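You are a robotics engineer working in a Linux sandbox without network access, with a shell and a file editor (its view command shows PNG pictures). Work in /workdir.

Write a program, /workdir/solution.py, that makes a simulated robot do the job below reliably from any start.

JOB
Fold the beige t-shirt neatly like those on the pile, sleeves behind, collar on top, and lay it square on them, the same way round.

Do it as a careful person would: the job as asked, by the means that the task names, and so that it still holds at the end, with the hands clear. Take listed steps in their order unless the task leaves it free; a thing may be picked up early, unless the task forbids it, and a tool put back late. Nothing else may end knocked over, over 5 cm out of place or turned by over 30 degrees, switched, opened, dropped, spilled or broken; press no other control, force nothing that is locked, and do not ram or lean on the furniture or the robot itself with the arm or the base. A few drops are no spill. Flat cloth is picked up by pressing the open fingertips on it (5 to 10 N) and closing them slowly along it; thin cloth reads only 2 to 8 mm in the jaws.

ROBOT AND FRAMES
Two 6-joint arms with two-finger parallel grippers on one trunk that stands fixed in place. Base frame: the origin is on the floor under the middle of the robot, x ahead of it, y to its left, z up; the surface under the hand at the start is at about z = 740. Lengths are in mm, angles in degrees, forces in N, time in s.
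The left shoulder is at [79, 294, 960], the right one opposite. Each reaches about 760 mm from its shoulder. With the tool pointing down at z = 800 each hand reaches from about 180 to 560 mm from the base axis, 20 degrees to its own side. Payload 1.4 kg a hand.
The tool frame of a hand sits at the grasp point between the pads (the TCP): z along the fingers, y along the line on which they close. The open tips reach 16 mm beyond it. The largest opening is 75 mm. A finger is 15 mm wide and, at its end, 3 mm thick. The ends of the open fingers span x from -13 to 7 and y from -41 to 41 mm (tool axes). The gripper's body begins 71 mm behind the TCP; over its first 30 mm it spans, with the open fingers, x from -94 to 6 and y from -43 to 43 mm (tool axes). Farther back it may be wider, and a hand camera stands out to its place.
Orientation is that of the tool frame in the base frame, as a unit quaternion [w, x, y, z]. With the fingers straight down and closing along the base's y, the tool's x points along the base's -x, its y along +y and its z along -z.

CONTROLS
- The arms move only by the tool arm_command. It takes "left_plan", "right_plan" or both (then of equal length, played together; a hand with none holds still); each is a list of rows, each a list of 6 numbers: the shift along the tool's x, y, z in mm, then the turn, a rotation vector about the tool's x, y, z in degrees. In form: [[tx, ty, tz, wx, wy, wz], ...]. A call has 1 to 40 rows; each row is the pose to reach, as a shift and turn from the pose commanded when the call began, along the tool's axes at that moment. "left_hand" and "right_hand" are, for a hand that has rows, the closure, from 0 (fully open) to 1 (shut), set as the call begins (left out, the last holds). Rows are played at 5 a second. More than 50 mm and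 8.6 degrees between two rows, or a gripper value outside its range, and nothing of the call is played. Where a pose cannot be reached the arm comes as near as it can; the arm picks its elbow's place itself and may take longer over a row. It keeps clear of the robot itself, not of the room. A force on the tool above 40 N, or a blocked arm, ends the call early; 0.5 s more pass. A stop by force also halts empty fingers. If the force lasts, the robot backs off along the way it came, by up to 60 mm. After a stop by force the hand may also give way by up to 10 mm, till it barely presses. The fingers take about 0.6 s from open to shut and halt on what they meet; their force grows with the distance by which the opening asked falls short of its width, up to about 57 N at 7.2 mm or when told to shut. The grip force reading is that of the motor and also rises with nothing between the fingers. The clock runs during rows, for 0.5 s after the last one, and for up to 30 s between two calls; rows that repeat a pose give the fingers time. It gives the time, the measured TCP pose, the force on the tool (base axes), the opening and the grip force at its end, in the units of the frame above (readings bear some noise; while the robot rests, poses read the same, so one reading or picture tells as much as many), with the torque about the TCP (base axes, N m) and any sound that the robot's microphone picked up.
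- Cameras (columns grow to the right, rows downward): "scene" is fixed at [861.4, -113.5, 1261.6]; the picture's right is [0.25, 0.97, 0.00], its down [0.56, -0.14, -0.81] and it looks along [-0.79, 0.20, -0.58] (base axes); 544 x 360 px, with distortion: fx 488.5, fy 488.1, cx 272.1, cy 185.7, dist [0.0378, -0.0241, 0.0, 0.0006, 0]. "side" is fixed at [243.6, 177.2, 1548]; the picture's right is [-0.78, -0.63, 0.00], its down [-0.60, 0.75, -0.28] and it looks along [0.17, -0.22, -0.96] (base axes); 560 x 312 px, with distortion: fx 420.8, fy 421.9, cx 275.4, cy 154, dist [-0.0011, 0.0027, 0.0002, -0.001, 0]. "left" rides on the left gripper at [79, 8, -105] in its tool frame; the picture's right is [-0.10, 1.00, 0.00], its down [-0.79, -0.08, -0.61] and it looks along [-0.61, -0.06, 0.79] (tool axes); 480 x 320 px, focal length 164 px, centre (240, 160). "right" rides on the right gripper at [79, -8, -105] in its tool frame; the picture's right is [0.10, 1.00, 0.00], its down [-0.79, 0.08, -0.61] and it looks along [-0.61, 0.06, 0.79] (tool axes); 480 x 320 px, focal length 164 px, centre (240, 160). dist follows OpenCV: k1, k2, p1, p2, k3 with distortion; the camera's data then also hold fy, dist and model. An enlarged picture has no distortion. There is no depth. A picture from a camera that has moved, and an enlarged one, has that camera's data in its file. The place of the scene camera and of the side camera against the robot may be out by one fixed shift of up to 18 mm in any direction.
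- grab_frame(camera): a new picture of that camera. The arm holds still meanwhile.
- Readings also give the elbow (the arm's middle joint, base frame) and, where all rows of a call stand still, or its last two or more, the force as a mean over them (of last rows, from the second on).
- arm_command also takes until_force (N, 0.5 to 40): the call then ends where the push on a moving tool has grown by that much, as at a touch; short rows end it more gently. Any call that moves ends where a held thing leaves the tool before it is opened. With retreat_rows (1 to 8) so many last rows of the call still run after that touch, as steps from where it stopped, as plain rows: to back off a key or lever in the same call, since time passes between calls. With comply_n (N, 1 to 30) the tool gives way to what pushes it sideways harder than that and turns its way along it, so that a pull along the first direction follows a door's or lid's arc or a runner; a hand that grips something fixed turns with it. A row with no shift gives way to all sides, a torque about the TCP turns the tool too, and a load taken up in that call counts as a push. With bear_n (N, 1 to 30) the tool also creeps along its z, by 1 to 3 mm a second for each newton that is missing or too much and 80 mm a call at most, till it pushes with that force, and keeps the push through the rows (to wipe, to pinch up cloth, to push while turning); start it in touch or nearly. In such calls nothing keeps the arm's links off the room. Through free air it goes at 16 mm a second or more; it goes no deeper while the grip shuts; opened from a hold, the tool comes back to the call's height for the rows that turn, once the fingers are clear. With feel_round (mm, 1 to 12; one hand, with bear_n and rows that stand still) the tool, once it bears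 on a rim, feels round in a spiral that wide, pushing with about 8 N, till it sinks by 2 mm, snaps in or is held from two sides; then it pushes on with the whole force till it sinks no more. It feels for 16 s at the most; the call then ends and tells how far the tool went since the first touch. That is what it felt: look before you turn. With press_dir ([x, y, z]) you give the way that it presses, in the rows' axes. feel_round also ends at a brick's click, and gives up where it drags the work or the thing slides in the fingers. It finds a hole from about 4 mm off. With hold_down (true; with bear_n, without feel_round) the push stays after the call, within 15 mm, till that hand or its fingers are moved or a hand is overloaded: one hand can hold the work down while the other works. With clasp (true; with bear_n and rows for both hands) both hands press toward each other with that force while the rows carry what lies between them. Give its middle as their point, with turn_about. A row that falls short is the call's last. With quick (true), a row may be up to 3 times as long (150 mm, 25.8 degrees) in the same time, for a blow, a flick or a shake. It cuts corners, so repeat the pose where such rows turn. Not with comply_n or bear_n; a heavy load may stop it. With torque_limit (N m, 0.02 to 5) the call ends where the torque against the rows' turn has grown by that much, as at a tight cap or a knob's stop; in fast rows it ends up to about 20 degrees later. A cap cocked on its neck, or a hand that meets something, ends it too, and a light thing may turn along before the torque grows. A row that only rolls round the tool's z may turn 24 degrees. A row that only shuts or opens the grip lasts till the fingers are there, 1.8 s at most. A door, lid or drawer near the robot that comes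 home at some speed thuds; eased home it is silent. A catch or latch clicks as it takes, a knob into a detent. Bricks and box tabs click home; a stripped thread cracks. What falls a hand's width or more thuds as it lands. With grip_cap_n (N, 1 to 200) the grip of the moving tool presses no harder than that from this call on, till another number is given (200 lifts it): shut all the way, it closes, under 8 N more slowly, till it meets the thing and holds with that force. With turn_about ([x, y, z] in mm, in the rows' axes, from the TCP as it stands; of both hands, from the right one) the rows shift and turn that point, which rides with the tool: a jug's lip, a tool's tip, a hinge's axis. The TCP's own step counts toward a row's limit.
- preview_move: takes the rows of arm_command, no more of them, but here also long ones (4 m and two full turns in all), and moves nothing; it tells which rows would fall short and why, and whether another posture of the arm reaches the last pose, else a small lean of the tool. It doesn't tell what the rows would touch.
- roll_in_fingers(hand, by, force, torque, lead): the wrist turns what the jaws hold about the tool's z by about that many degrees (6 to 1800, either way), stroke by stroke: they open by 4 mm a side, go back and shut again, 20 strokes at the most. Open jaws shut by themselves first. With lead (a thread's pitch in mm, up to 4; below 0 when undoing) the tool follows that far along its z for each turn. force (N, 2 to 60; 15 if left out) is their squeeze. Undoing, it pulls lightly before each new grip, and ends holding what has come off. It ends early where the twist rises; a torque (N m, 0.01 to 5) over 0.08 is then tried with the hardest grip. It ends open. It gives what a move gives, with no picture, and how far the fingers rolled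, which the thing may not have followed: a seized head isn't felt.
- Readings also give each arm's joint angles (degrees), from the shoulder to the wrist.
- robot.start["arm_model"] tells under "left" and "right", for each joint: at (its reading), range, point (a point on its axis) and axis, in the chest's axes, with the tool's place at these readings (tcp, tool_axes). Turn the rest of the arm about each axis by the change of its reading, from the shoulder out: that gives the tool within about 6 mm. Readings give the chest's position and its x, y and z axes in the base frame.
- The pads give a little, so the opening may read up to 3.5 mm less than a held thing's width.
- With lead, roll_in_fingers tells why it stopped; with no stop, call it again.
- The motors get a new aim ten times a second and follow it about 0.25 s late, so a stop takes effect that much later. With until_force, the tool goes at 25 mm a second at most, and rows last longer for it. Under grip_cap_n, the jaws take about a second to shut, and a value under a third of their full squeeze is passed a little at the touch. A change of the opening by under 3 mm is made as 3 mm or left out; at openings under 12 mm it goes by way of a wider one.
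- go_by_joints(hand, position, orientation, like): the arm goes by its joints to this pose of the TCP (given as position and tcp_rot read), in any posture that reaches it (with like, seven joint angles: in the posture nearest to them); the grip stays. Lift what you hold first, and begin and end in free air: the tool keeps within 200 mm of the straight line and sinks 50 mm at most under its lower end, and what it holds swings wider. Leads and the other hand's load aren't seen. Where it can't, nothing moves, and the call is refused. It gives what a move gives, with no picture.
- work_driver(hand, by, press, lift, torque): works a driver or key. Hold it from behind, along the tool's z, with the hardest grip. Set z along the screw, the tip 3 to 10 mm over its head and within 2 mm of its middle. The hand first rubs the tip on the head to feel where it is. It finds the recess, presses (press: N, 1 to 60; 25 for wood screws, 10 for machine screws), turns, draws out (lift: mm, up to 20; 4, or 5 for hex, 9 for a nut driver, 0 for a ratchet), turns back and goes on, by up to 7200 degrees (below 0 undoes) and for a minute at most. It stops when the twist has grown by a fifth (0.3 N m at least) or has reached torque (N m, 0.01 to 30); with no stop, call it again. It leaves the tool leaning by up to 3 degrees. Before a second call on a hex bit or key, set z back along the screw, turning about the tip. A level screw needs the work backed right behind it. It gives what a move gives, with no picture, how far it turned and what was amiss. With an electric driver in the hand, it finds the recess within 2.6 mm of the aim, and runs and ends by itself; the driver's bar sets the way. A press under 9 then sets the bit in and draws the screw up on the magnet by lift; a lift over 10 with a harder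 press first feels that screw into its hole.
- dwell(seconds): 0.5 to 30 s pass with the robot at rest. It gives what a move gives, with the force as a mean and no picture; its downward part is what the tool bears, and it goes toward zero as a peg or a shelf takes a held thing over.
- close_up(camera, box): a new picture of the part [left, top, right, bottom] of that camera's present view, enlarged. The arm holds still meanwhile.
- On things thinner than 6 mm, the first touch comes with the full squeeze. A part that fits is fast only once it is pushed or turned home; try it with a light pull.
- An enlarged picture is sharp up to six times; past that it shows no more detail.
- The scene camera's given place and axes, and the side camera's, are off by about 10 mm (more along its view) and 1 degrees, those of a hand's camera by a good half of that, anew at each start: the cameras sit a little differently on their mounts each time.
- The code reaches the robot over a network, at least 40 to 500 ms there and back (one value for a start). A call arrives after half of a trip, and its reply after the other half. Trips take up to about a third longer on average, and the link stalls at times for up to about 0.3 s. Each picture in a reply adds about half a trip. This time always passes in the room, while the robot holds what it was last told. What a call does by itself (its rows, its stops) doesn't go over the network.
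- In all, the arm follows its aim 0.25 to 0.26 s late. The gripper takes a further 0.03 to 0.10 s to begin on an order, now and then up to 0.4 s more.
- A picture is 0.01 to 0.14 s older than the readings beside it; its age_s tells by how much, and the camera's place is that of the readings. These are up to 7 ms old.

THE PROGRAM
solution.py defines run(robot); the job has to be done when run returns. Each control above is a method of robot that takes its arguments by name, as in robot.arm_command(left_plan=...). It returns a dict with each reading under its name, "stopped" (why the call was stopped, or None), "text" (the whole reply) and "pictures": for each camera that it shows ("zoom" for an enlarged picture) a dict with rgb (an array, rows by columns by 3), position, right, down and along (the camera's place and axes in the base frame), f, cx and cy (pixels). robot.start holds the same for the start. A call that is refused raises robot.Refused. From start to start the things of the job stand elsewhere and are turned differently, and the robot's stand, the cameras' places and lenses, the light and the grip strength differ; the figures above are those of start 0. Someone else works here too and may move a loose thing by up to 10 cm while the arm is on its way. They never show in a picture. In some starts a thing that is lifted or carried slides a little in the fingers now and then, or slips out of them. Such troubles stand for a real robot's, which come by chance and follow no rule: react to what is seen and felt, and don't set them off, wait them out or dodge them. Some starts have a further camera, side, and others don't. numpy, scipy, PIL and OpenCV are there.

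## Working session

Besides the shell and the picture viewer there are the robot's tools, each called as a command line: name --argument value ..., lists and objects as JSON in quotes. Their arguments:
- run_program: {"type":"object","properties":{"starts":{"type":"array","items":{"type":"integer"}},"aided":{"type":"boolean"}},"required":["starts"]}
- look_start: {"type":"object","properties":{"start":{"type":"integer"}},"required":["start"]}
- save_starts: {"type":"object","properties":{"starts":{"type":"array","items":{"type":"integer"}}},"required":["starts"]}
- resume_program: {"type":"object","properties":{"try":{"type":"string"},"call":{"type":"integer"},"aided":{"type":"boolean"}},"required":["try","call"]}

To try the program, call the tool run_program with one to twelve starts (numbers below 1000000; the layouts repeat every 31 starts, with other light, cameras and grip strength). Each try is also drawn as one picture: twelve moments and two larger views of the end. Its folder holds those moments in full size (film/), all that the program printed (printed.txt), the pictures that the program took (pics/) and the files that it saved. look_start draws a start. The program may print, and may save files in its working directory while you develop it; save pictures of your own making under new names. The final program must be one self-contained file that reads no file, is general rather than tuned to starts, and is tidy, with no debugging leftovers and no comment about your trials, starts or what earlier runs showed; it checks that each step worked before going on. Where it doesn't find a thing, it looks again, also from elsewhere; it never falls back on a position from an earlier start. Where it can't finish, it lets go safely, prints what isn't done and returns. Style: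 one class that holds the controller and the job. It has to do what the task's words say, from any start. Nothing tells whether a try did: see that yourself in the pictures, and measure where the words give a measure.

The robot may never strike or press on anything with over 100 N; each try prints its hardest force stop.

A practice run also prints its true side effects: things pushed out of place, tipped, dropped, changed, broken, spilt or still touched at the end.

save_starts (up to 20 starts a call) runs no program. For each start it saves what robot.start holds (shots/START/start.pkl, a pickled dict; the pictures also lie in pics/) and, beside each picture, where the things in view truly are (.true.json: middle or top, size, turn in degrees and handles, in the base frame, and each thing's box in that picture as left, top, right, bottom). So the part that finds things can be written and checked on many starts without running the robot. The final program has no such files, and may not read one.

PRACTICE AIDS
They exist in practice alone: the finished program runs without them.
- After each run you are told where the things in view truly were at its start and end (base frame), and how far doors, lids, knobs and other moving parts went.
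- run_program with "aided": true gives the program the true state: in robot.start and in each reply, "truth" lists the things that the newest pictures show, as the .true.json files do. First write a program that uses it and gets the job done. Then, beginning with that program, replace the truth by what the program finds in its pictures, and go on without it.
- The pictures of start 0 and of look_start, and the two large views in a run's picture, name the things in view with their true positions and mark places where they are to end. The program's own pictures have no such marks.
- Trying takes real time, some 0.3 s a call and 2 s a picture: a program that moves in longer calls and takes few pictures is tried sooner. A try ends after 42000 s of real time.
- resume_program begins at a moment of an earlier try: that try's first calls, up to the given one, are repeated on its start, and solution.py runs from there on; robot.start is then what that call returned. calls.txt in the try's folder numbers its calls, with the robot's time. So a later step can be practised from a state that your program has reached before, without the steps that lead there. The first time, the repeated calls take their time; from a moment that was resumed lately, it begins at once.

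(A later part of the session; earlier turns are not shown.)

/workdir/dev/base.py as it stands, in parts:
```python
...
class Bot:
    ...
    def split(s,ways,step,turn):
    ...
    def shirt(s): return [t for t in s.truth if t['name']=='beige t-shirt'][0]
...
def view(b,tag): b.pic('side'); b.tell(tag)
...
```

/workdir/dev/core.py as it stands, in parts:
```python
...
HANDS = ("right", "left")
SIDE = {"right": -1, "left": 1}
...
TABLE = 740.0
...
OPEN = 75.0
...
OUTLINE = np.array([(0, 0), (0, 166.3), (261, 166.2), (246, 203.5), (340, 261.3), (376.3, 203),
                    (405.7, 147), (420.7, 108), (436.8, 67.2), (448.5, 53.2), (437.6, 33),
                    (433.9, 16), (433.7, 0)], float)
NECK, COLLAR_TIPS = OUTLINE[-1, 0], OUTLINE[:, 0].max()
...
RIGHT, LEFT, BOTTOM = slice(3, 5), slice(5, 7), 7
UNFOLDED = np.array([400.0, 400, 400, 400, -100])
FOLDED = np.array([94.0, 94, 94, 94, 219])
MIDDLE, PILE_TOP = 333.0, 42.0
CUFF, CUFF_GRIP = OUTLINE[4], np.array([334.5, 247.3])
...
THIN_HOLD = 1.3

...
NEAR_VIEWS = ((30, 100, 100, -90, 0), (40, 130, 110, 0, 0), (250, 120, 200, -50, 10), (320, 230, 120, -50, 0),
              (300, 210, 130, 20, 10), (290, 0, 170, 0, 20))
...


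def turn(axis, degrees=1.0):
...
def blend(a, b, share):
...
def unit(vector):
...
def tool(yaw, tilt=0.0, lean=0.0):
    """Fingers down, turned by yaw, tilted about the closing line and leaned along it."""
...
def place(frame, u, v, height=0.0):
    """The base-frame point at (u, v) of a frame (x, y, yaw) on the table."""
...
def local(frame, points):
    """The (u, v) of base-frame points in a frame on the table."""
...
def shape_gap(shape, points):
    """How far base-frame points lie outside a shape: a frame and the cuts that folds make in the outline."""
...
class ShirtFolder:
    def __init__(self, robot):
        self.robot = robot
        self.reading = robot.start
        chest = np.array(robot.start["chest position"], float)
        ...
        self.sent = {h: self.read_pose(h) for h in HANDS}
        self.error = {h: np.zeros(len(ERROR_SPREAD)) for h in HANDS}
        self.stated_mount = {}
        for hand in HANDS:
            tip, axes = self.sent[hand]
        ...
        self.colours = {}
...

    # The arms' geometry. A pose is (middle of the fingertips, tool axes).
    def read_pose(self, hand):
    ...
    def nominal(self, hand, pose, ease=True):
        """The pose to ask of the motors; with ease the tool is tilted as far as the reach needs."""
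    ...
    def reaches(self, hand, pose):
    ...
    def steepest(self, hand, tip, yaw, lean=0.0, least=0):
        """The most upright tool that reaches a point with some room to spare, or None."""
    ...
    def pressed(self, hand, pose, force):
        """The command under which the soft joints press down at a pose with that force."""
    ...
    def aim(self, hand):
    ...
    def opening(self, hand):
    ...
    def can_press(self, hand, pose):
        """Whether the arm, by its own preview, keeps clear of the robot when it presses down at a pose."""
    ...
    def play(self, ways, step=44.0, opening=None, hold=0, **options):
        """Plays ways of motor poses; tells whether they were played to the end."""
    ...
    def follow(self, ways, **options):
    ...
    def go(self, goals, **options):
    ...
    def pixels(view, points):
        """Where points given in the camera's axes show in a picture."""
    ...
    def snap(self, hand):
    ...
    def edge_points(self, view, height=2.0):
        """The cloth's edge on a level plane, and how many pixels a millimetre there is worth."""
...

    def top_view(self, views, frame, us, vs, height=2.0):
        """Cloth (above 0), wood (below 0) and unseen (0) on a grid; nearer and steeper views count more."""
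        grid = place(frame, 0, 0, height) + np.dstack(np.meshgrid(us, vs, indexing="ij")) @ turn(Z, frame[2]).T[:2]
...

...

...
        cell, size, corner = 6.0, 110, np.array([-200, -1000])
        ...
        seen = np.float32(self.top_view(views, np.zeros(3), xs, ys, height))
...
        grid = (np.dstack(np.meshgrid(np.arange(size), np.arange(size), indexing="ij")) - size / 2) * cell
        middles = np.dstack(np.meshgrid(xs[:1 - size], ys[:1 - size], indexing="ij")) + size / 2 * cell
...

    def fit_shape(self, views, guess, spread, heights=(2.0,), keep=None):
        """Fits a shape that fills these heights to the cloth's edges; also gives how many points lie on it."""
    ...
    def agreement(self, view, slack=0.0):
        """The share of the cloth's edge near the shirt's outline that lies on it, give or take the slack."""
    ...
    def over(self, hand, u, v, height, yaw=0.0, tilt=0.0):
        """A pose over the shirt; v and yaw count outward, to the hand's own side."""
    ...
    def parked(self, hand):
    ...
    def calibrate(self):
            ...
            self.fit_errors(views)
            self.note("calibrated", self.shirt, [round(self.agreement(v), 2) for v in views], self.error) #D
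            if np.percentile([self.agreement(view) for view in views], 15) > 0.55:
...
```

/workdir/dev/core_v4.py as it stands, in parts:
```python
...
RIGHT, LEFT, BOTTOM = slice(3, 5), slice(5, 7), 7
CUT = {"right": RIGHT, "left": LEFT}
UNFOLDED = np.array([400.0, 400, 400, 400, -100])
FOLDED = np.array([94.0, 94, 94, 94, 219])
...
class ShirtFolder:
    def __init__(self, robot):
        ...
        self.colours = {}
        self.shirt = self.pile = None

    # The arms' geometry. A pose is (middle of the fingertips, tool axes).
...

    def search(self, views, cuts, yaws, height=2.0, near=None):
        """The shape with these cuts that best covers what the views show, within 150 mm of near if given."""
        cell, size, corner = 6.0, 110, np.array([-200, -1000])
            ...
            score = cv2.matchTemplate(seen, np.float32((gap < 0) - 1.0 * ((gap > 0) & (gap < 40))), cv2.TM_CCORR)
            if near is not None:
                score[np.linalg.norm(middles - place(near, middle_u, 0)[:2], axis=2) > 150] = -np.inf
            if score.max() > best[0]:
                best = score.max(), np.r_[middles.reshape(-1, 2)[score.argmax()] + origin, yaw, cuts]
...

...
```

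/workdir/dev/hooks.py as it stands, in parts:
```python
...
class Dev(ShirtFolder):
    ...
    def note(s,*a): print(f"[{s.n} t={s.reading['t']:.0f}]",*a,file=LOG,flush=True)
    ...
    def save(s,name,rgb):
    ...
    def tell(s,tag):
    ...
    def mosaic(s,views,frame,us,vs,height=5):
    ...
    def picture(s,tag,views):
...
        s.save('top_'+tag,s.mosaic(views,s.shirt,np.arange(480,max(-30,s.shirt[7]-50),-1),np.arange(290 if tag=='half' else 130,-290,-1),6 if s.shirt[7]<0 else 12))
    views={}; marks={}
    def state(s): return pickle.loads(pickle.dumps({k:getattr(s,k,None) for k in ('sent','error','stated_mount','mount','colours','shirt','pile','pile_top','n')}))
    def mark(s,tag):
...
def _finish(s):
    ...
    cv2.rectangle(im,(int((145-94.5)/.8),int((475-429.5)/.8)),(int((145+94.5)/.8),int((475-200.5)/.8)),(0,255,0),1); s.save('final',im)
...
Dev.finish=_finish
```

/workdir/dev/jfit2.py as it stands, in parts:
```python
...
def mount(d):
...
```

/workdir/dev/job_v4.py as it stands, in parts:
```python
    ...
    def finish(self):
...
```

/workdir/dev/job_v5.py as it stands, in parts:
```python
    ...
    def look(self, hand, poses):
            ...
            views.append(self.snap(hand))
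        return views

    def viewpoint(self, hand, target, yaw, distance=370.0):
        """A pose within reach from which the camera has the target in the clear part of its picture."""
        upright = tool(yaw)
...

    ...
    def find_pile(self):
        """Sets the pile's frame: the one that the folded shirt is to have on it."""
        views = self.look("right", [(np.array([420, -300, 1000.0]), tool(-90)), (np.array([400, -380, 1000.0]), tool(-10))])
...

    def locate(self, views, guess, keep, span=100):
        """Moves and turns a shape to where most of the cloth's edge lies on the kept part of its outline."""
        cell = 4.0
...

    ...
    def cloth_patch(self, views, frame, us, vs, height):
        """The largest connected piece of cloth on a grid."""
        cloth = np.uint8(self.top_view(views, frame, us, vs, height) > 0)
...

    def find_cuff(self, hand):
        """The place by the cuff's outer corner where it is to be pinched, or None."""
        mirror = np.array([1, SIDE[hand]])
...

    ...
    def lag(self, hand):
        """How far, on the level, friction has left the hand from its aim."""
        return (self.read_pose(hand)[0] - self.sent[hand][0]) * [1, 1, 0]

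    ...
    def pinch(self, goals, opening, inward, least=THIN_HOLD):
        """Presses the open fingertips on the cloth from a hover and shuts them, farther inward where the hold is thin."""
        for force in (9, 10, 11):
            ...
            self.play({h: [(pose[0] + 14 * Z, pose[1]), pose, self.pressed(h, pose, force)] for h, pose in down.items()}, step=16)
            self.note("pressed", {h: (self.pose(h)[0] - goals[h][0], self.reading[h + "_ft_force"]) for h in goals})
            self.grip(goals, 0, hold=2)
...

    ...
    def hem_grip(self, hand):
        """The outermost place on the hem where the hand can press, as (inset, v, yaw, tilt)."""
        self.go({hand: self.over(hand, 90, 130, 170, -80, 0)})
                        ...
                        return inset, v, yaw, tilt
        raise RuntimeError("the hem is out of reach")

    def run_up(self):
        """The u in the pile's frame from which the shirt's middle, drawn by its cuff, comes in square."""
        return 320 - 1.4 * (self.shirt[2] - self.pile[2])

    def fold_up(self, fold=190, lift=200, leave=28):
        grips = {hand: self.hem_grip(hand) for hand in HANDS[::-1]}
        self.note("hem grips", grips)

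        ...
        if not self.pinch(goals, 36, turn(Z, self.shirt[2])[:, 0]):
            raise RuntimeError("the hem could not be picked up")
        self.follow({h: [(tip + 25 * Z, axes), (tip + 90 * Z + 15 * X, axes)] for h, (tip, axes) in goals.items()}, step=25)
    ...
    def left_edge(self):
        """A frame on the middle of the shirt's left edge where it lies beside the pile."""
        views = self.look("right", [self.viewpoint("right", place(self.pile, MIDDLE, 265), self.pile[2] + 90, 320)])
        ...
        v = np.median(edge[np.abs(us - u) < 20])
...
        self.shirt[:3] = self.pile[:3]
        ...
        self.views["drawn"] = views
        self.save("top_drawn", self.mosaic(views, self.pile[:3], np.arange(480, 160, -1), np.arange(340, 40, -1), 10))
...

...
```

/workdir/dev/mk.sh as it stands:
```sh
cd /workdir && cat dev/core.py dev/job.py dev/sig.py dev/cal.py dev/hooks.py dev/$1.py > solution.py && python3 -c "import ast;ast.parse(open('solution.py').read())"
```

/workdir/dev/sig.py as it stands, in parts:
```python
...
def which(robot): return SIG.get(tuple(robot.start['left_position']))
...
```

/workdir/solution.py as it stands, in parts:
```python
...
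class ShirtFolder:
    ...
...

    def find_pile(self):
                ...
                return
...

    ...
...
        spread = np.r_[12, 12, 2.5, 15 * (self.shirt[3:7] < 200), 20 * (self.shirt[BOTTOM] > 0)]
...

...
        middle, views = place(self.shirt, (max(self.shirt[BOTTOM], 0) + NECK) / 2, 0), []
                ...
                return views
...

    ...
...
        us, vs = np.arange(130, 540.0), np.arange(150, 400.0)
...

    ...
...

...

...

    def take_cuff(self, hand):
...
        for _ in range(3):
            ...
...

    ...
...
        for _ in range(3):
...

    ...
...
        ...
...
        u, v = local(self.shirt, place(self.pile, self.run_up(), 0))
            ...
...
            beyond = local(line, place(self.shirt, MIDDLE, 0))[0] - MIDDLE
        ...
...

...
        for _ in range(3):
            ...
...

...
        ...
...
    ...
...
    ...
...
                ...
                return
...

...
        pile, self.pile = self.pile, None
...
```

View /workdir/dev/a.png

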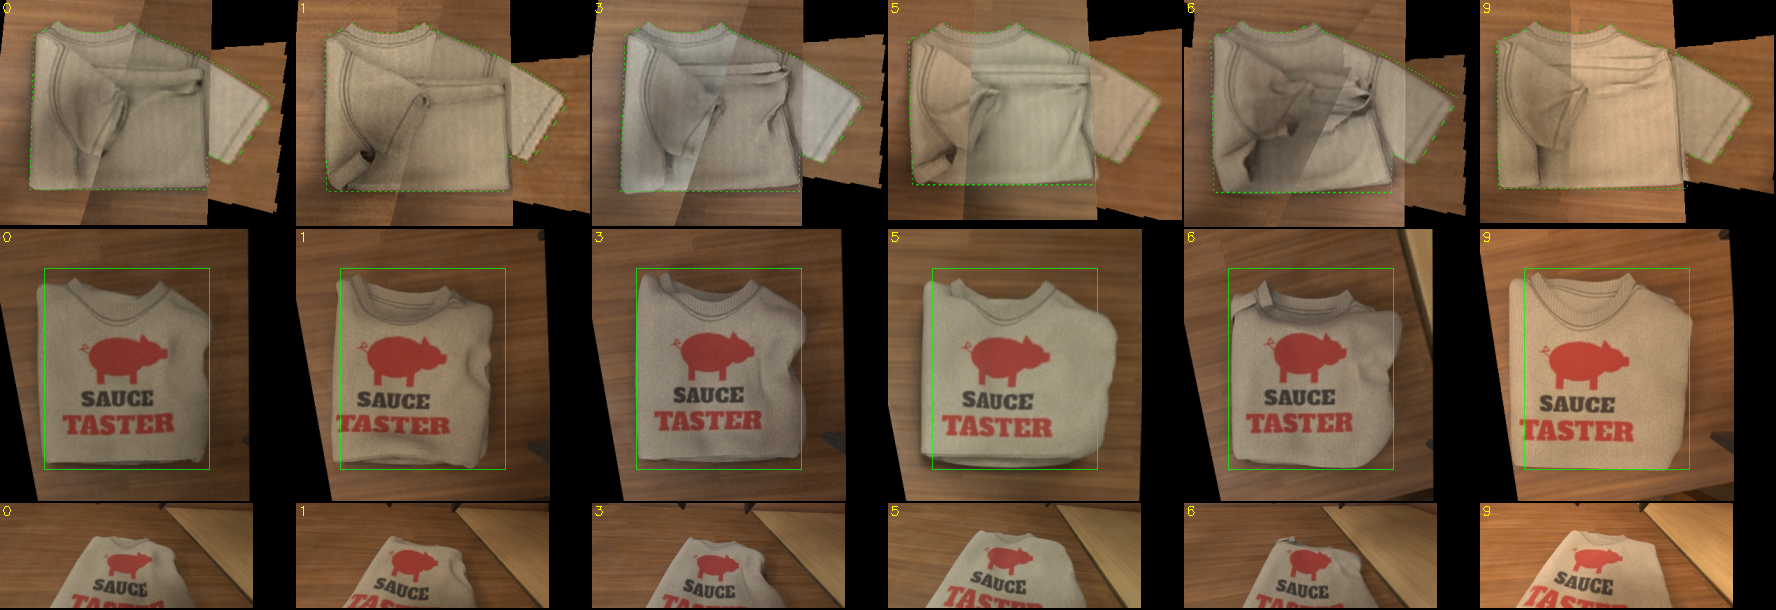

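View /workdir/dev/b.png

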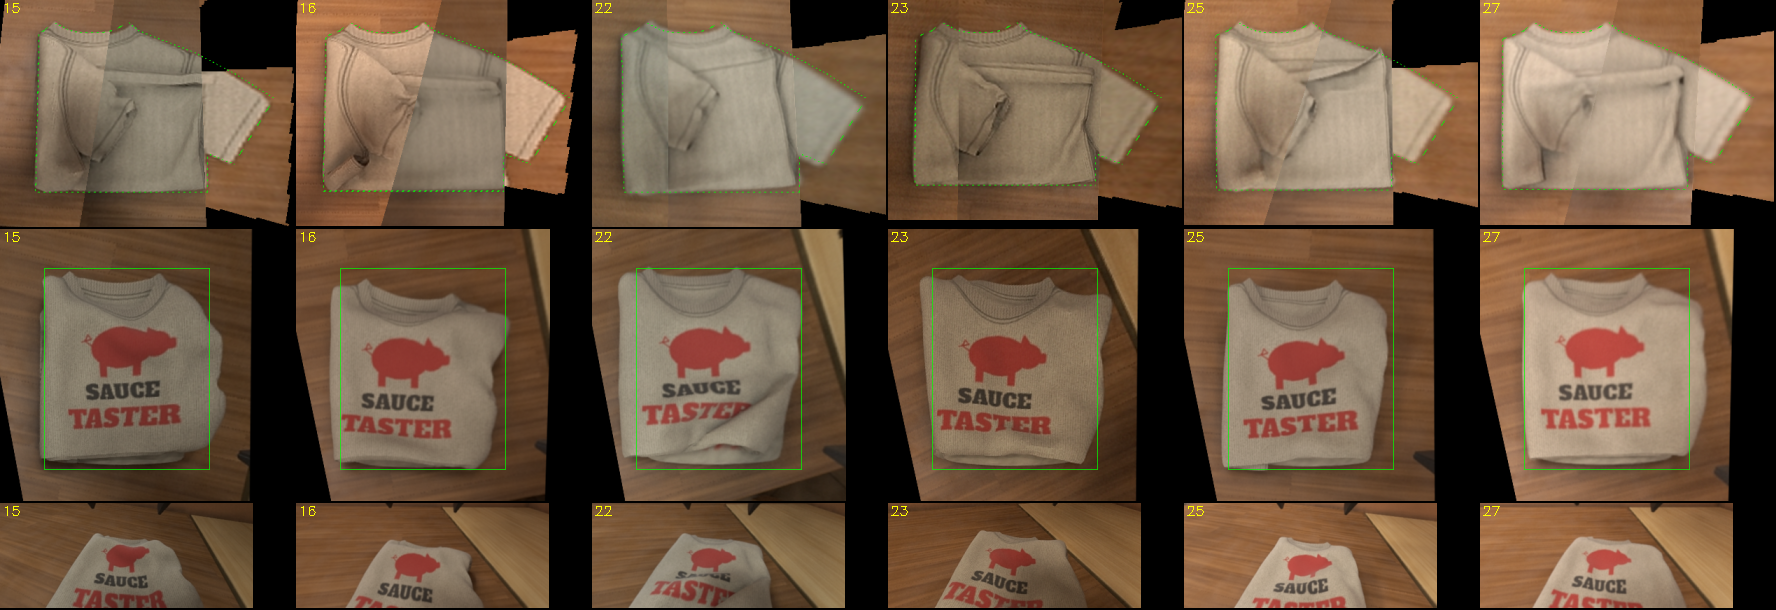

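```bash
cd /workdir; cp dev/job.py dev/job_v5.py; grep -B3 -A1 "robot's body" runs/022_start9/log.txt | cut -c1-160
python3 - <<'E'
s=open('dev/core.py').read()
s=s.replace('''    def search(self, views, cuts, yaws, height=2.0, near=None):
        """The shape with these cuts that best covers what the views show, within 150 mm of near if given."""''','''    def search(self, views, cuts, yaws, height=2.0, besides=None):
        """The shape with these cuts that best covers the cloth in the views, besides a known shape."""''')
s=s.replace('''        grid = (np.dstack(np.meshgrid(np.arange(size)''','''        if besides is not None:
            cells = np.dstack(np.meshgrid(xs, ys, indexing="ij")).reshape(-1, 2)
            seen[shape_gap(besides, cells).reshape(seen.shape) < 15] = 0
        grid = (np.dstack(np.meshgrid(np.arange(size)''')
s=s.replace('''            if near is not None:
                score[np.linalg.norm(middles - place(near, middle_u, 0)[:2], axis=2) > 150] = -np.inf
''','')
s=s.replace('''for v in views], self.error)''','''for v in views], self.error) #D''')
s=s.replace("                return views\n            self.error = {","                return\n            self.error = {")
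s=s.replace('''    def top_view(self, views, frame, us, vs, height=2.0):
        """Cloth (above 0), wood (below 0) and unseen (0) on a grid; nearer and steeper views count more."""''','''    def top_view(self, views, frame, us, vs, height=2.0):
        """Cloth (above 0), wood (below 0) and unseen (0) on a grid; nearer and steeper views count more."""''')
s=s.replace('''CUT = {"right": RIGHT, "left": LEFT}\n''','')
s=s.replace('''CUFF, CUFF_GRIP = OUTLINE[4], np.array([334.5, 247.3])
THIN_HOLD = 1.3''','''CUFF, CUFF_GRIP = OUTLINE[4], np.array([334.5, 247.3])
HEM_FOLD, SIDE_FOLD, FOLDED_MIDDLE = 186.0, 70.0, 318.0
THIN_HOLD = 1.3''')
s=s.replace('''              (300, 210, 130, 20, 10), (290, 0, 170, 0, 20))
''','''              (300, 210, 130, 20, 10), (290, 0, 170, 0, 20))
# Pairs of (x, y, yaw) from which the right hand looks for the pile.
PILE_VIEWS = (((420, -300, -90), (400, -380, -10)), ((380, -500, -60), (480, -420, 60)), ((300, -350, 30), (480, -200, 0)))
''')
s=s.replace("        self.shirt = self.pile = None\n","        self.shirt = self.pile = self.pile_top = None\n")
open('dev/core.py','w').write(s)
E
cat > dev/job.py <<'E'

    # Looking at the work

    def park(self, hands=HANDS):
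        self.go({h: self.parked(h) for h in hands}, opening=OPEN)

    def look(self, hand, poses):
        views = []
        for pose in poses:
            self.go({hand: pose}, opening=OPEN)
            views.append(self.snap(hand))
        return views

    def viewpoint(self, hand, target, yaw, distance=370.0):
        """A pose within reach from which the camera has the target in the clear part of its picture."""
        upright = tool(yaw)
        sight = upright @ unit(np.array([-0.25, 0, 1]))
        ideal = target - distance * sight
        for share in np.arange(0, 0.7, 0.02):
            camera = ideal + (self.base[hand] - ideal) * [share, share, 0]
            axes = turn(np.degrees(np.cross(sight, unit(target - camera)))) @ upright
            pose = camera - axes @ self.mount[hand][0], axes
            if self.reaches(hand, pose):
                break
        return pose

    def look_at_pile(self, pile, height):
        return self.look("right", [self.viewpoint("right", place(pile, MIDDLE - 8, 0, height), pile[2] + yaw, 340)
                                   for yaw in (90, 0, -90)])

    def pattern(self, view, height, margin):
        """The pile's top as seen from straight above, in 2 mm cells, with its colours freed of the light."""
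        us, vs = np.arange(215 - margin, 385 + margin, 2.0), np.arange(-76 - margin, 76 + margin, 2.0)
        grid = place(self.pile, 0, 0, height) + np.dstack(np.meshgrid(us, vs, indexing="ij")) @ turn(Z, self.pile[2]).T[:2]
        position, rows = self.camera(view)
        spots = np.float32(self.pixels(view, (grid - position) @ rows.T) - 0.5)
        red, green, _ = cv2.split(np.log(np.float32(cv2.remap(view["rgb"], spots, None, cv2.INTER_LINEAR)) + 8))
        return cv2.GaussianBlur(2 * red - 3 * green, (0, 0), 1.5)

    def find_pile(self):
        """Sets the pile's frame: the one that the folded shirt is to have on it."""
        self.pile = None
        for spots in PILE_VIEWS:
            views = self.look("right", [(np.array([x, y, 1000.0]), tool(yaw)) for x, y, yaw in spots])
            guess = self.search(views, FOLDED, range(-88, 90, 8), 36, self.shirt)
            views = self.look_at_pile(guess, PILE_TOP)
            pile, count = self.fit_shape(views, guess, [30, 30, 10, 1, 1, 1, 1, 3], (10, 36))
            self.note("pile", pile, count) #D
            if count > 170:
                self.pile = np.r_[place(pile, (pile[BOTTOM] - FOLDED[-1]) / 2 + 18, 0)[:2], pile[2], FOLDED]
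                self.pile_top = self.pattern(views[-1], PILE_TOP, 0)
                self.views["pile"] = views #D
                return
        raise RuntimeError("the pile of folded shirts was not found")

    def locate(self, views, guess, keep):
        """Moves and turns a shape to where most of the cloth's edge lies on the kept part of its outline."""
        cell, rim = 4.0, 28
        us, vs = np.arange(-200, 650, cell), np.arange(-500, 500, cell)
        grid = np.dstack(np.meshgrid(us, vs, indexing="ij")).reshape(-1, 2)
        gap = shape_gap(np.r_[0, 0, 0, guess[3:]], grid)
        worth = np.float32((np.exp(-(gap / 6) ** 2) - 0.3 * (gap < -15)) * keep(*grid.T)).reshape(len(us), len(vs))
        points = np.concatenate([self.edge_points(view, 5)[0] for view in views])
        bins, best = [np.r_[marks, marks[-1] + cell] - cell / 2 for marks in (us, vs)], (-np.inf, guess)
        for yaw in guess[2] + np.arange(-18, 19, 3):
            frame = np.r_[place(np.r_[place(guess, MIDDLE, 0)[:2], yaw], -MIDDLE, 0)[:2], yaw]
            seen = np.histogram2d(*local(frame, points).T, bins=bins)[0]
            score = cv2.matchTemplate(np.pad(np.float32(seen > 0), rim), worth, cv2.TM_CCORR)
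            if score.max() > best[0]:
                shift = (np.array(np.unravel_index(score.argmax(), score.shape)) - rim) * cell
                best = score.max(), np.r_[place(frame, *shift)[:2], yaw, guess[3:]]
        return best[1]

    def refit(self, views, keep, heights, least):
        """Finds the shirt anew by the kept part of its outline; tells whether enough of its edge was seen."""
        spread = np.r_[12, 12, 2.5, 15 * (self.shirt[3:7] < 200), 20 * (self.shirt[BOTTOM] > 0)]
        shape, count = self.fit_shape(views, self.locate(views, self.shirt, keep), spread, heights, keep)
        self.note("refit", shape, count) #D
        if count >= least:
            self.shirt = shape
        return count >= least

    def survey(self, hands=HANDS):
        """Finds the shirt anew from above, by all of its outline that the folded hem does not hide."""
        middle, views = place(self.shirt, (max(self.shirt[BOTTOM], 0) + NECK) / 2, 0), []
        for yaw, distance in ((90, 370), (30, 400), (-30, 330)):
            for hand in hands:
                views += self.look(hand, [self.viewpoint(hand, middle + SIDE[hand] * 25 * Y,
                                                         self.shirt[2] - SIDE[hand] * yaw, distance)])
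                self.park([hand])
            if self.refit(views, lambda u, v: (u < 365) | (np.abs(v) > 185) | (np.abs(v + 10) < 60), (3, 10), 130):
                self.picture("left" if self.shirt[5] < 200 else "half", views) #D
                return views
        raise RuntimeError("the shirt has lost its shape")

    def cloth_patch(self, views, frame, us, vs, height):
        """The largest connected piece of cloth on a grid."""
        cloth = np.uint8(self.top_view(views, frame, us, vs, height) > 0)
        parts = cv2.connectedComponents(cv2.morphologyEx(cloth, cv2.MORPH_OPEN, np.ones((3, 3), np.uint8)))[1]
        return (parts == np.bincount(parts.ravel(), parts.ravel() > 0).argmax()) & (parts > 0)

    def find_cuff(self, hand):
        """The place by the cuff's outer corner where it is to be pinched, or None."""
        mirror = np.array([1, SIDE[hand]])
        spot, outward = place(self.shirt, *CUFF_GRIP * mirror), [0.23, 0.97] * mirror
        views = self.look(hand, [(spot + 100 * Z, self.steepest(hand, spot, self.shirt[2] + SIDE[hand] * 25))])
        us, vs = (np.arange(middle - 80, middle + 80) for middle in CUFF * mirror)
        points = np.argwhere(self.cloth_patch(views, self.shirt, us, vs, 3)) + [us[0], vs[0]]
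        if len(points) < 500:
            return None
        reach = points @ outward
        shift = points[reach > reach.max() - 3].mean(0) + 3 * outward - CUFF * mirror
        self.note("cuff", shift, len(points)) #D
        return place(self.shirt, *CUFF_GRIP * mirror + shift) if np.abs(shift).max() < 60 else None

    def find_left_edge(self):
        """A frame on the middle of the shirt's left edge where it lies beside the pile, or None."""
        us, vs = np.arange(130, 540.0), np.arange(150, 400.0)
        for yaw, distance in ((90, 320), (60, 380)):
            views = self.look("right", [self.viewpoint("right", place(self.pile, FOLDED_MIDDLE, 255), self.pile[2] + yaw, distance)])
            cloth = self.cloth_patch(views, self.pile, us, vs, 10)
            rows = np.nonzero(cloth[:, 40:].sum(1) > 15)[0][25:-35]
            self.save("top_drawn", self.mosaic(views, self.pile[:3], np.arange(480, 160, -1), np.arange(340, 140, -1), 10)) #D
            if len(rows) > 100:
                edge = vs[::-1][cloth[:, ::-1].argmax(1)]
                slope, offset = np.polyfit(us[rows] - FOLDED_MIDDLE, edge[rows], 1)
                near = np.median(us[cloth.argmax(0)][np.abs(vs - offset + 50) < 25])
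                far = np.median(us[::-1][cloth[::-1].argmax(0)][np.abs(vs - offset + 35) < 20])
                u = 0.7 * (near + 117) + 0.3 * (far - 121)
                v = np.median(edge[np.abs(us - u) < 20])
                self.note("left edge", u, v, "near far", near, far, "yaw", np.degrees(slope)) #D
                return np.r_[place(self.pile, u, v)[:2], self.pile[2] + np.degrees(slope)]
        return None

    # Handling cloth

    def lag(self, hand):
        """How far, on the level, friction has left the hand from its aim."""
        return (self.read_pose(hand)[0] - self.sent[hand][0]) * [1, 1, 0]

    def hover(self, goals, opening, rises):
        self.follow({h: [(tip + rise * Z, axes) for rise in rises] for h, (tip, axes) in goals.items()}, opening=opening)

    def pinch(self, goals, opening, inward, least=THIN_HOLD):
        """Presses the open fingertips on the cloth from a hover and shuts them, farther inward where the hold is thin."""
        for force in (9, 10, 11):
            down = {h: self.nominal(h, (tip - self.lag(h), axes)) for h, (tip, axes) in goals.items()}
            self.play({h: [(pose[0] + 14 * Z, pose[1]), pose, self.pressed(h, pose, force)] for h, pose in down.items()}, step=16)
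            self.note("pressed", {h: (self.pose(h)[0] - goals[h][0], self.reading[h + "_ft_force"]) for h in goals}) #D
            self.grip(goals, 0, hold=2)
            self.note("shut", {h: (self.pose(h)[0] - goals[h][0], self.opening(h)) for h in goals}) #D
            goals = {h: (tip + 5 * inward, axes) for h, (tip, axes) in goals.items() if self.opening(h) < least}
            if not goals:
                return True
            self.hover(goals, None, (8,))
            self.hover(goals, opening, (32,))
        return False

    def carry(self, ways, step=25.0):
        """Moves hands that hold cloth; tells whether they got there with it."""
        return self.follow(ways, step=step) and all(self.opening(h) > 0.4 for h in ways)

    def release(self, hands, onward, opening=40.0, stroke=40.0):
        """Lets go, strokes the pinched edge flat in the onward direction and lifts the hands off."""
        ends = {h: self.aim(h) for h in hands}

        def moved(width, ahead, rise):
            return {h: (tip + ahead * onward + (rise + abs(axes[2, 1]) * width / 2) * Z, axes) for h, (tip, axes) in ends.items()}
        self.go(moved(16, 0, 0), opening=16, hold=1)
        self.go(moved(opening, stroke, 0), opening=opening, step=12)
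        self.go(moved(opening, stroke + 12, 90), step=30)

    def take_cuff(self, hand):
        """Pinches a sleeve's cuff and gives the place."""
        for _ in range(3):
            cuff = self.find_cuff(hand)
            if cuff is not None:
                grip = {hand: (cuff, self.steepest(hand, cuff, self.shirt[2] + SIDE[hand] * 25))}
                self.hover(grip, 36, (60, 32))
                if self.pinch(grip, 36, -SIDE[hand] * turn(Z, self.shirt[2])[:, 1]):
                    return cuff
                self.hover(grip, OPEN, (100,))
            self.park([hand])
            self.survey()
        raise RuntimeError(f"the {hand} cuff could not be picked up")

    def hem_grip(self, hand):
        """The outermost place on the hem where the hand can press, as (inset, v, yaw, tilt)."""
        self.go({hand: self.over(hand, 90, 130, 170, -80, 0)})
        for inset in range(9, 70, 10):
            for v in range(152, 70, -13):
                for yaw, tilt in ((-90, 10), (-90, -10), (-75, -20), (-60, -25)):
                    pose = self.over(hand, inset, v, 3, yaw, tilt)
                    if self.reaches(hand, pose) and self.can_press(hand, pose):
                        return inset, v, yaw, tilt
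        raise RuntimeError("the hem is out of reach")

    def take_hem(self):
        """Pinches and lifts both corners of the hem, and gives the hands' grips."""
        for _ in range(3):
            grips = {hand: self.hem_grip(hand) for hand in HANDS[::-1]}
            self.note("hem grips", grips) #D
            goals = {h: self.over(h, inset, v, 2, yaw, tilt) for h, (inset, v, yaw, tilt) in grips.items()}
            self.hover(goals, 36, (90, 55, 32))
            in_place = min(self.agreement(self.snap(h), 6) for h in HANDS) > 0.4
            if in_place and self.pinch(goals, 36, turn(Z, self.shirt[2])[:, 0]) and self.carry(
                    {h: [(tip + 25 * Z, axes), (tip + 90 * Z + 15 * X, axes)] for h, (tip, axes) in goals.items()}):
                return grips
            self.hover(goals, None, (15,))
            self.hover(goals, 36, (15, 15, 60, 130))
            self.park()
            self.survey()
        raise RuntimeError("the hem could not be picked up")

    # The job

    def run_up(self):
        """The u in the pile's frame from which the shirt's middle, drawn by its cuff, comes in square."""
        return 318 - 1.4 * (self.shirt[2] - self.pile[2])

    def fold_hem_up(self, low=15):
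        """Draws the shirt level with the pile by its hem, then lays the hem over to just below the collar."""
        grips = self.take_hem()

        def at(frame, u, height):
            return {h: (place(frame, u, SIDE[h] * grips[h][1], height), tool(frame[2] - SIDE[h] * 90, 5)) for h in HANDS}

        def carry(*stops):
            if not self.carry({h: [stop[h] for stop in stops] for h in HANDS}):
                raise RuntimeError("the hem slipped from the fingers")
        u, v = local(self.shirt, place(self.pile, self.run_up(), 0))
        aside = max(0, v + 395)
        wanted = np.clip(u + (aside - v) * np.tan(np.radians(self.shirt[2] - self.pile[2])), 158, MIDDLE)
        line = np.r_[place(self.shirt, wanted - MIDDLE, aside)[:2], self.shirt[2]]
        near = next(u for u in range(171, 400, 5) if all(
            tip[0] > 225 and np.linalg.norm((tip - self.base[h])[:2]) > 215 for h, (tip, _) in at(line, u, 0).items()))
        radius, lift = HEM_FOLD - max(grip[0] for grip in grips.values()) - 16, 200
        self.note("line", wanted, aside, near) #D
        for _ in range(2):
            carry({h: (tip, tool(line[2] + SIDE[h] * grips[h][2], grips[h][3])) for h, (tip, _) in at(line, near, lift).items()},
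                  at(line, max(HEM_FOLD + 10, near), radius - 10))
            self.shirt[:2] = place(line, 20, 0)[:2]
            if not self.refit([self.snap(h) for h in HANDS], lambda u, v: u > 290, (3,), 50):
                raise RuntimeError("the collar was not seen beyond the lifted hem")
            beyond = local(line, place(self.shirt, MIDDLE, 0))[0] - MIDDLE
            self.note("dragged", beyond, local(line, place(self.shirt, MIDDLE, 0))[1], self.shirt[2] - line[2]) #D
            if beyond < 15:
                break
            lift += 0.85 * beyond
        carry(*[at(self.shirt, HEM_FOLD + radius * np.sin(angle), radius * np.cos(angle)) for angle in np.radians([20, 40, 60])],
              at(self.shirt, HEM_FOLD + radius - 4, low))
        self.note("laid", {h: (local(self.shirt, self.pose(h)[0]), round(self.pose(h)[0][2] - TABLE), self.opening(h)) for h in HANDS}) #D
        self.release(HANDS, turn(Z, self.shirt[2])[:, 0])
        self.go({h: (self.aim(h)[0] + 60 * Z + 60 * SIDE[h] * Y, self.aim(h)[1]) for h in HANDS}, opening=OPEN)
        self.park(["left"])
        self.shirt[BOTTOM] = HEM_FOLD + 12
        self.survey()
        if abs(self.shirt[BOTTOM] - HEM_FOLD - 12) > 35:
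            raise RuntimeError("the hem did not come to lie below the collar")

    def fold_left_side(self, arch=0.4, ahead=0):
        """Takes the left cuff over the back, so that the side folds in beside the collar."""
        for _ in range(3):
            u, v = local(self.shirt, self.take_cuff("left"))
            travel = 2 * (CUFF_GRIP[1] - SIDE_FOLD) - 60
            start, goal = (place(self.shirt, u, v), self.aim("left")[1]), self.over("left", u + ahead, v - travel, 19, -20)
            way = []
            for angle in np.linspace(0, np.pi, 9):
                tip, axes = blend(start, goal, (1 - np.cos(angle)) / 2)
                way.append((tip + arch * travel / 2 * np.sin(angle) * Z, axes))
            self.carry({"left": way}, 30)
            self.note("swung", local(self.shirt, self.pose("left")[0]), round(self.pose("left")[0][2] - TABLE), self.opening("left")) #D
            self.release(["left"], turn(Z, self.shirt[2] - 110)[:, 0], 30, 25)
            self.shirt[LEFT] = SIDE_FOLD
            views = self.survey(HANDS[::-1])
            outside = self.top_view(views, self.shirt, np.arange(240, 400, 2.0), np.arange(110, 190, 2.0), 5) > 0
            if outside.mean() < 0.08:
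                return
            self.shirt[LEFT] = UNFOLDED[:2]
        raise RuntimeError("the left side could not be folded in")

    def draw_onto_pile(self, end=-30):
        """Draws the shirt by its right cuff till that sleeve lies on the pile and the body beside it."""
        cuff = self.take_cuff("right")
        self.note("cuff at", local(self.pile, cuff), "body at", local(self.pile, place(self.shirt, MIDDLE, 0)), self.shirt[2] - self.pile[2]) #D
        u, v = local(self.pile, cuff)
        goal = CUFF_GRIP[0] - 0.24 * (local(self.pile, place(self.shirt, MIDDLE, 0))[0] - self.run_up())
        way = [(u, v - 8, 105), (u, (v + 70) / 2, 160), (goal, end + 105, 190), (goal, end + 55, 163), (goal, end + 20, 109),
               (goal, end, PILE_TOP + 16)]
        if not self.carry({"right": [(place(self.pile, *spot), tool(self.pile[2] - 25)) for spot in way]}):
            raise RuntimeError("the right cuff slipped from the fingers")
        self.note("drawn", local(self.pile, self.pose("right")[0]), self.opening("right")) #D
        self.release(["right"], turn(Z, self.pile[2] - 110)[:, 0], 30, 25)

    def leaning(self, tip, yaw, tilt, lean):
        """The right hand's pose with as much of a lean as its wrist allows."""
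        while lean > -40 and not self.reaches("right", (tip, tool(yaw, tilt, lean))):
            lean -= 2.5
        return tip, tool(yaw, tilt, lean)

    def turn_onto_pile(self, apex=140, lean=33, end=-64, pull=18, shift=0):
        """Turns the body over like a page, by the middle of its left edge, to lie face up on the pile."""
        goal, back = place(self.pile, FOLDED_MIDDLE + shift, end - pull, PILE_TOP + 28), place(self.pile, FOLDED_MIDDLE + shift, end, PILE_TOP + 27)
        for _ in range(3):
            edge = self.find_left_edge()
            if edge is None:
                return
            spot = place(edge, shift, -4.5, 6)
            tilt = next((tilt for tilt in range(15, 39, 3) if self.reaches("right", (spot - 12 * Z, tool(edge[2], tilt, -10)))
                         and self.reaches("right", (goal, tool(self.pile[2], tilt, lean)))), 39)
            grip = {"right": (spot, tool(edge[2], tilt, -10))}
            self.hover(grip, 44, (120, 70, 45))
            if not self.pinch(grip, 44, -turn(Z, edge[2])[:, 1], 2.0):
                self.hover(grip, OPEN, (120,))
                continue
            start, way = self.pose("right")[0], []
            for angle in np.linspace(0, np.pi, 11)[1:]:
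                share = (1 - np.cos(angle)) / 2
                way.append(self.leaning(start + (goal - start) * share + (apex - 38) * np.sin(angle) * Z,
                                        edge[2] + (self.pile[2] - edge[2]) * share, tilt, (lean + 10) * share ** 2 - 10))
            arrived = self.carry({"right": way + [self.leaning(back, self.pile[2], tilt, lean)]})
            self.note("put", local(self.pile, self.pose("right")[0]), self.pose("right")[0][2] - TABLE, self.opening("right"), tilt, np.degrees(np.arcsin(self.pose("right")[1][2, 1]))) #D
            self.release(["right"], -turn(Z, self.pile[2])[:, 1], 26)
            self.go({"right": (self.aim("right")[0] + 50 * Z, tool(self.pile[2]))}, opening=OPEN)
            if arrived:
                return
        raise RuntimeError("the shirt could not be turned onto the pile")

    def check_result(self):
        """Measures the shirt on the pile against the pile's outline and the look of its former top."""
        pile, self.pile = self.pile, None
        views = self.look_at_pile(pile, PILE_TOP + 20)
        outline, count = self.fit_shape(views, np.r_[pile[:3], 96, 96, 96, 96, 198], [0, 0, 0, 20, 20, 20, 20, 20], (10, 55))
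        self.pile = pile
        scores = cv2.matchTemplate(self.pattern(views[-1], PILE_TOP + 28, 40), self.pile_top, cv2.TM_CCOEFF_NORMED)
        shift = 2 * np.array(np.unravel_index(scores.argmax(), scores.shape)) - 40
        self.note("RESULT", outline[3:], count, shift, round(float(scores.max()), 2) * 100) #D
        self.views["result"] = views #D
E
python3 - <<'E'
s=open('/workdir/dev/hooks.py').read()
s=s.replace("        s.views[tag]=views\n","        s.views[tag]=views; s.tell(tag)\n").replace("'shirt','pile','n')","'shirt','pile','pile_top','n')")
i=s.index("    axes=tool(pile[2],38)"); j=s.index("Dev.finish=")
s=s[:i]+"    s.pile=pile; s.park()\n"+s[j:]
open('/workdir/dev/hooks.py','w').write(s)
E
cat > dev/e20.py <<'E'
STARTS=[33,35,38,39,41,42,43,44,45,48,50,61]
def run(robot):
    b=Dev(robot); i=[k%31 for k in STARTS].index(which(robot)) if which(robot) in [k%31 for k in STARTS] else int(robot.start['left_position'][0]*10)%12
    half=dict(low=[12,18][i%2]); side=dict(ahead=[8,-12][(i//2)%2]); flip=dict(apex=[130,150][(i//4+i)%2],shift=[0,-12][(i//3)%2])
    b.note('VARIANT',half,side,flip)
    try:
        b.calibrate(); b.find_pile(); b.park(); b.mark('start')
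        b.fold_hem_up(**half); b.mark('half')
        b.fold_left_side(**side); b.find_pile(); b.mark('left')
        b.draw_onto_pile(); b.mark('drawn')
        b.turn_onto_pile(**flip); b.check_result(); b.finish(); b.mark('end')
    except Exception as e:
        import traceback; b.note(traceback.format_exc())
E
cat > dev/e0.py <<'E'
def run(robot):
    b=Dev(robot); b.calibrate(); b.find_pile(); b.park(); s=b.shirt.copy()
    for f in (b.fold_hem_up,b.fold_left_side,b.draw_onto_pile,b.turn_onto_pile,b.check_result,b.finish):
        b.shirt=s.copy()
        try: f()
        except RuntimeError as e: b.note('RAISED',e); b.park()
E
sh dev/mk.sh e0; python3 dev/fake.py 13 | grep -vE "pressed|shut" | cut -c1-170 | tail -42
```

```text
[12 t=23] MARK start
[12 t=23] VARIANT {'yaw': -25, 'arch': 0.45} {'apex': 150, 'tilt': 9}
[14 t=31] hem grips {'left': (9, 152, -60, -25), 'right': (9, 152, -90, 10)}
[15 t=33]    .. None ["left hand out of reach, approached as far as the arm can: row 6 (row 6: the arm would meet the robot's body; short by 33.0 mm and 0.0 deg
[17 t=33] agree [0.9598393574297188, 0.9595959595959596]
[52 t=63] calibrated [ 236.9 -112.3   15.3  400.   400.   400.   400.  -100. ] [1.0, 1.0, 1.0, 1.0, 1.0, 1.0, 1.0, 1.0, 1.0, 1.0, 1.0, 1.0, 1.0, 1.0, 1.0, 1.0, 1.0, 1.0, 
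[62 t=78] pile [ 182.3 -565.8   23.5   93.7   92.9   93.7   93.   227.5] 383
[65 t=86] hem grips {'left': (9, 152, -90, 10), 'right': (9, 152, -90, 10)}
[71 t=92] line 158.0 21.800615496184093 211
[74 t=93] refit [ 196.1   28.8   -3.2  400.   400.   400.   400.  -100. ] 48
[74 t=93] RAISED the collar was not seen beyond the lifted hem
[77 t=99] cuff [-0.1 -0.3] 6435
[81 t=106] swung [334.4 -47.6] 19 3
[90 t=121] refit [ 222.4  -44.8   15.4  400.   400.   100.    74.1 -100. ] 270
[99 t=136] refit [ 240.4 -111.7   15.6  400.   400.   400.   400.  -100. ] 315
[101 t=138] cuff [-2.3 -2.3] 6199
[105 t=146] swung [ 331.  -117.9] 19 3
[114 t=161] refit [ 238.3 -103.6   15.5  400.   400.   101.7   69.9 -100. ] 247
[116 t=163] cuff [-3.2 -8.6] 5248
[120 t=170] swung [331.3 -55.9] 19 3
[129 t=185] refit [ 221.3  -40.8   15.5  400.   400.    94.1   89.2 -100. ] 286
[129 t=185] RAISED the left side could not be folded in
[132 t=188] cuff [0.3 0.7] 5784
[135 t=192] cuff at [504.9 102.8] body at [538.  347.2] -8.132209331581782
[136 t=198] drawn [284.4 -30. ] 3
[141 t=204] left edge 351.5 399.0 near far 206.0 539.0 yaw -2.971351195336873
[145 t=217] put [318. -64.] 68.99999463296592 3 39 30.50000020301959
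[155 t=230] RESULT [ 88.1  81.3  77.8  83.1 205.6] 393 [-40 -40] 100.0
```

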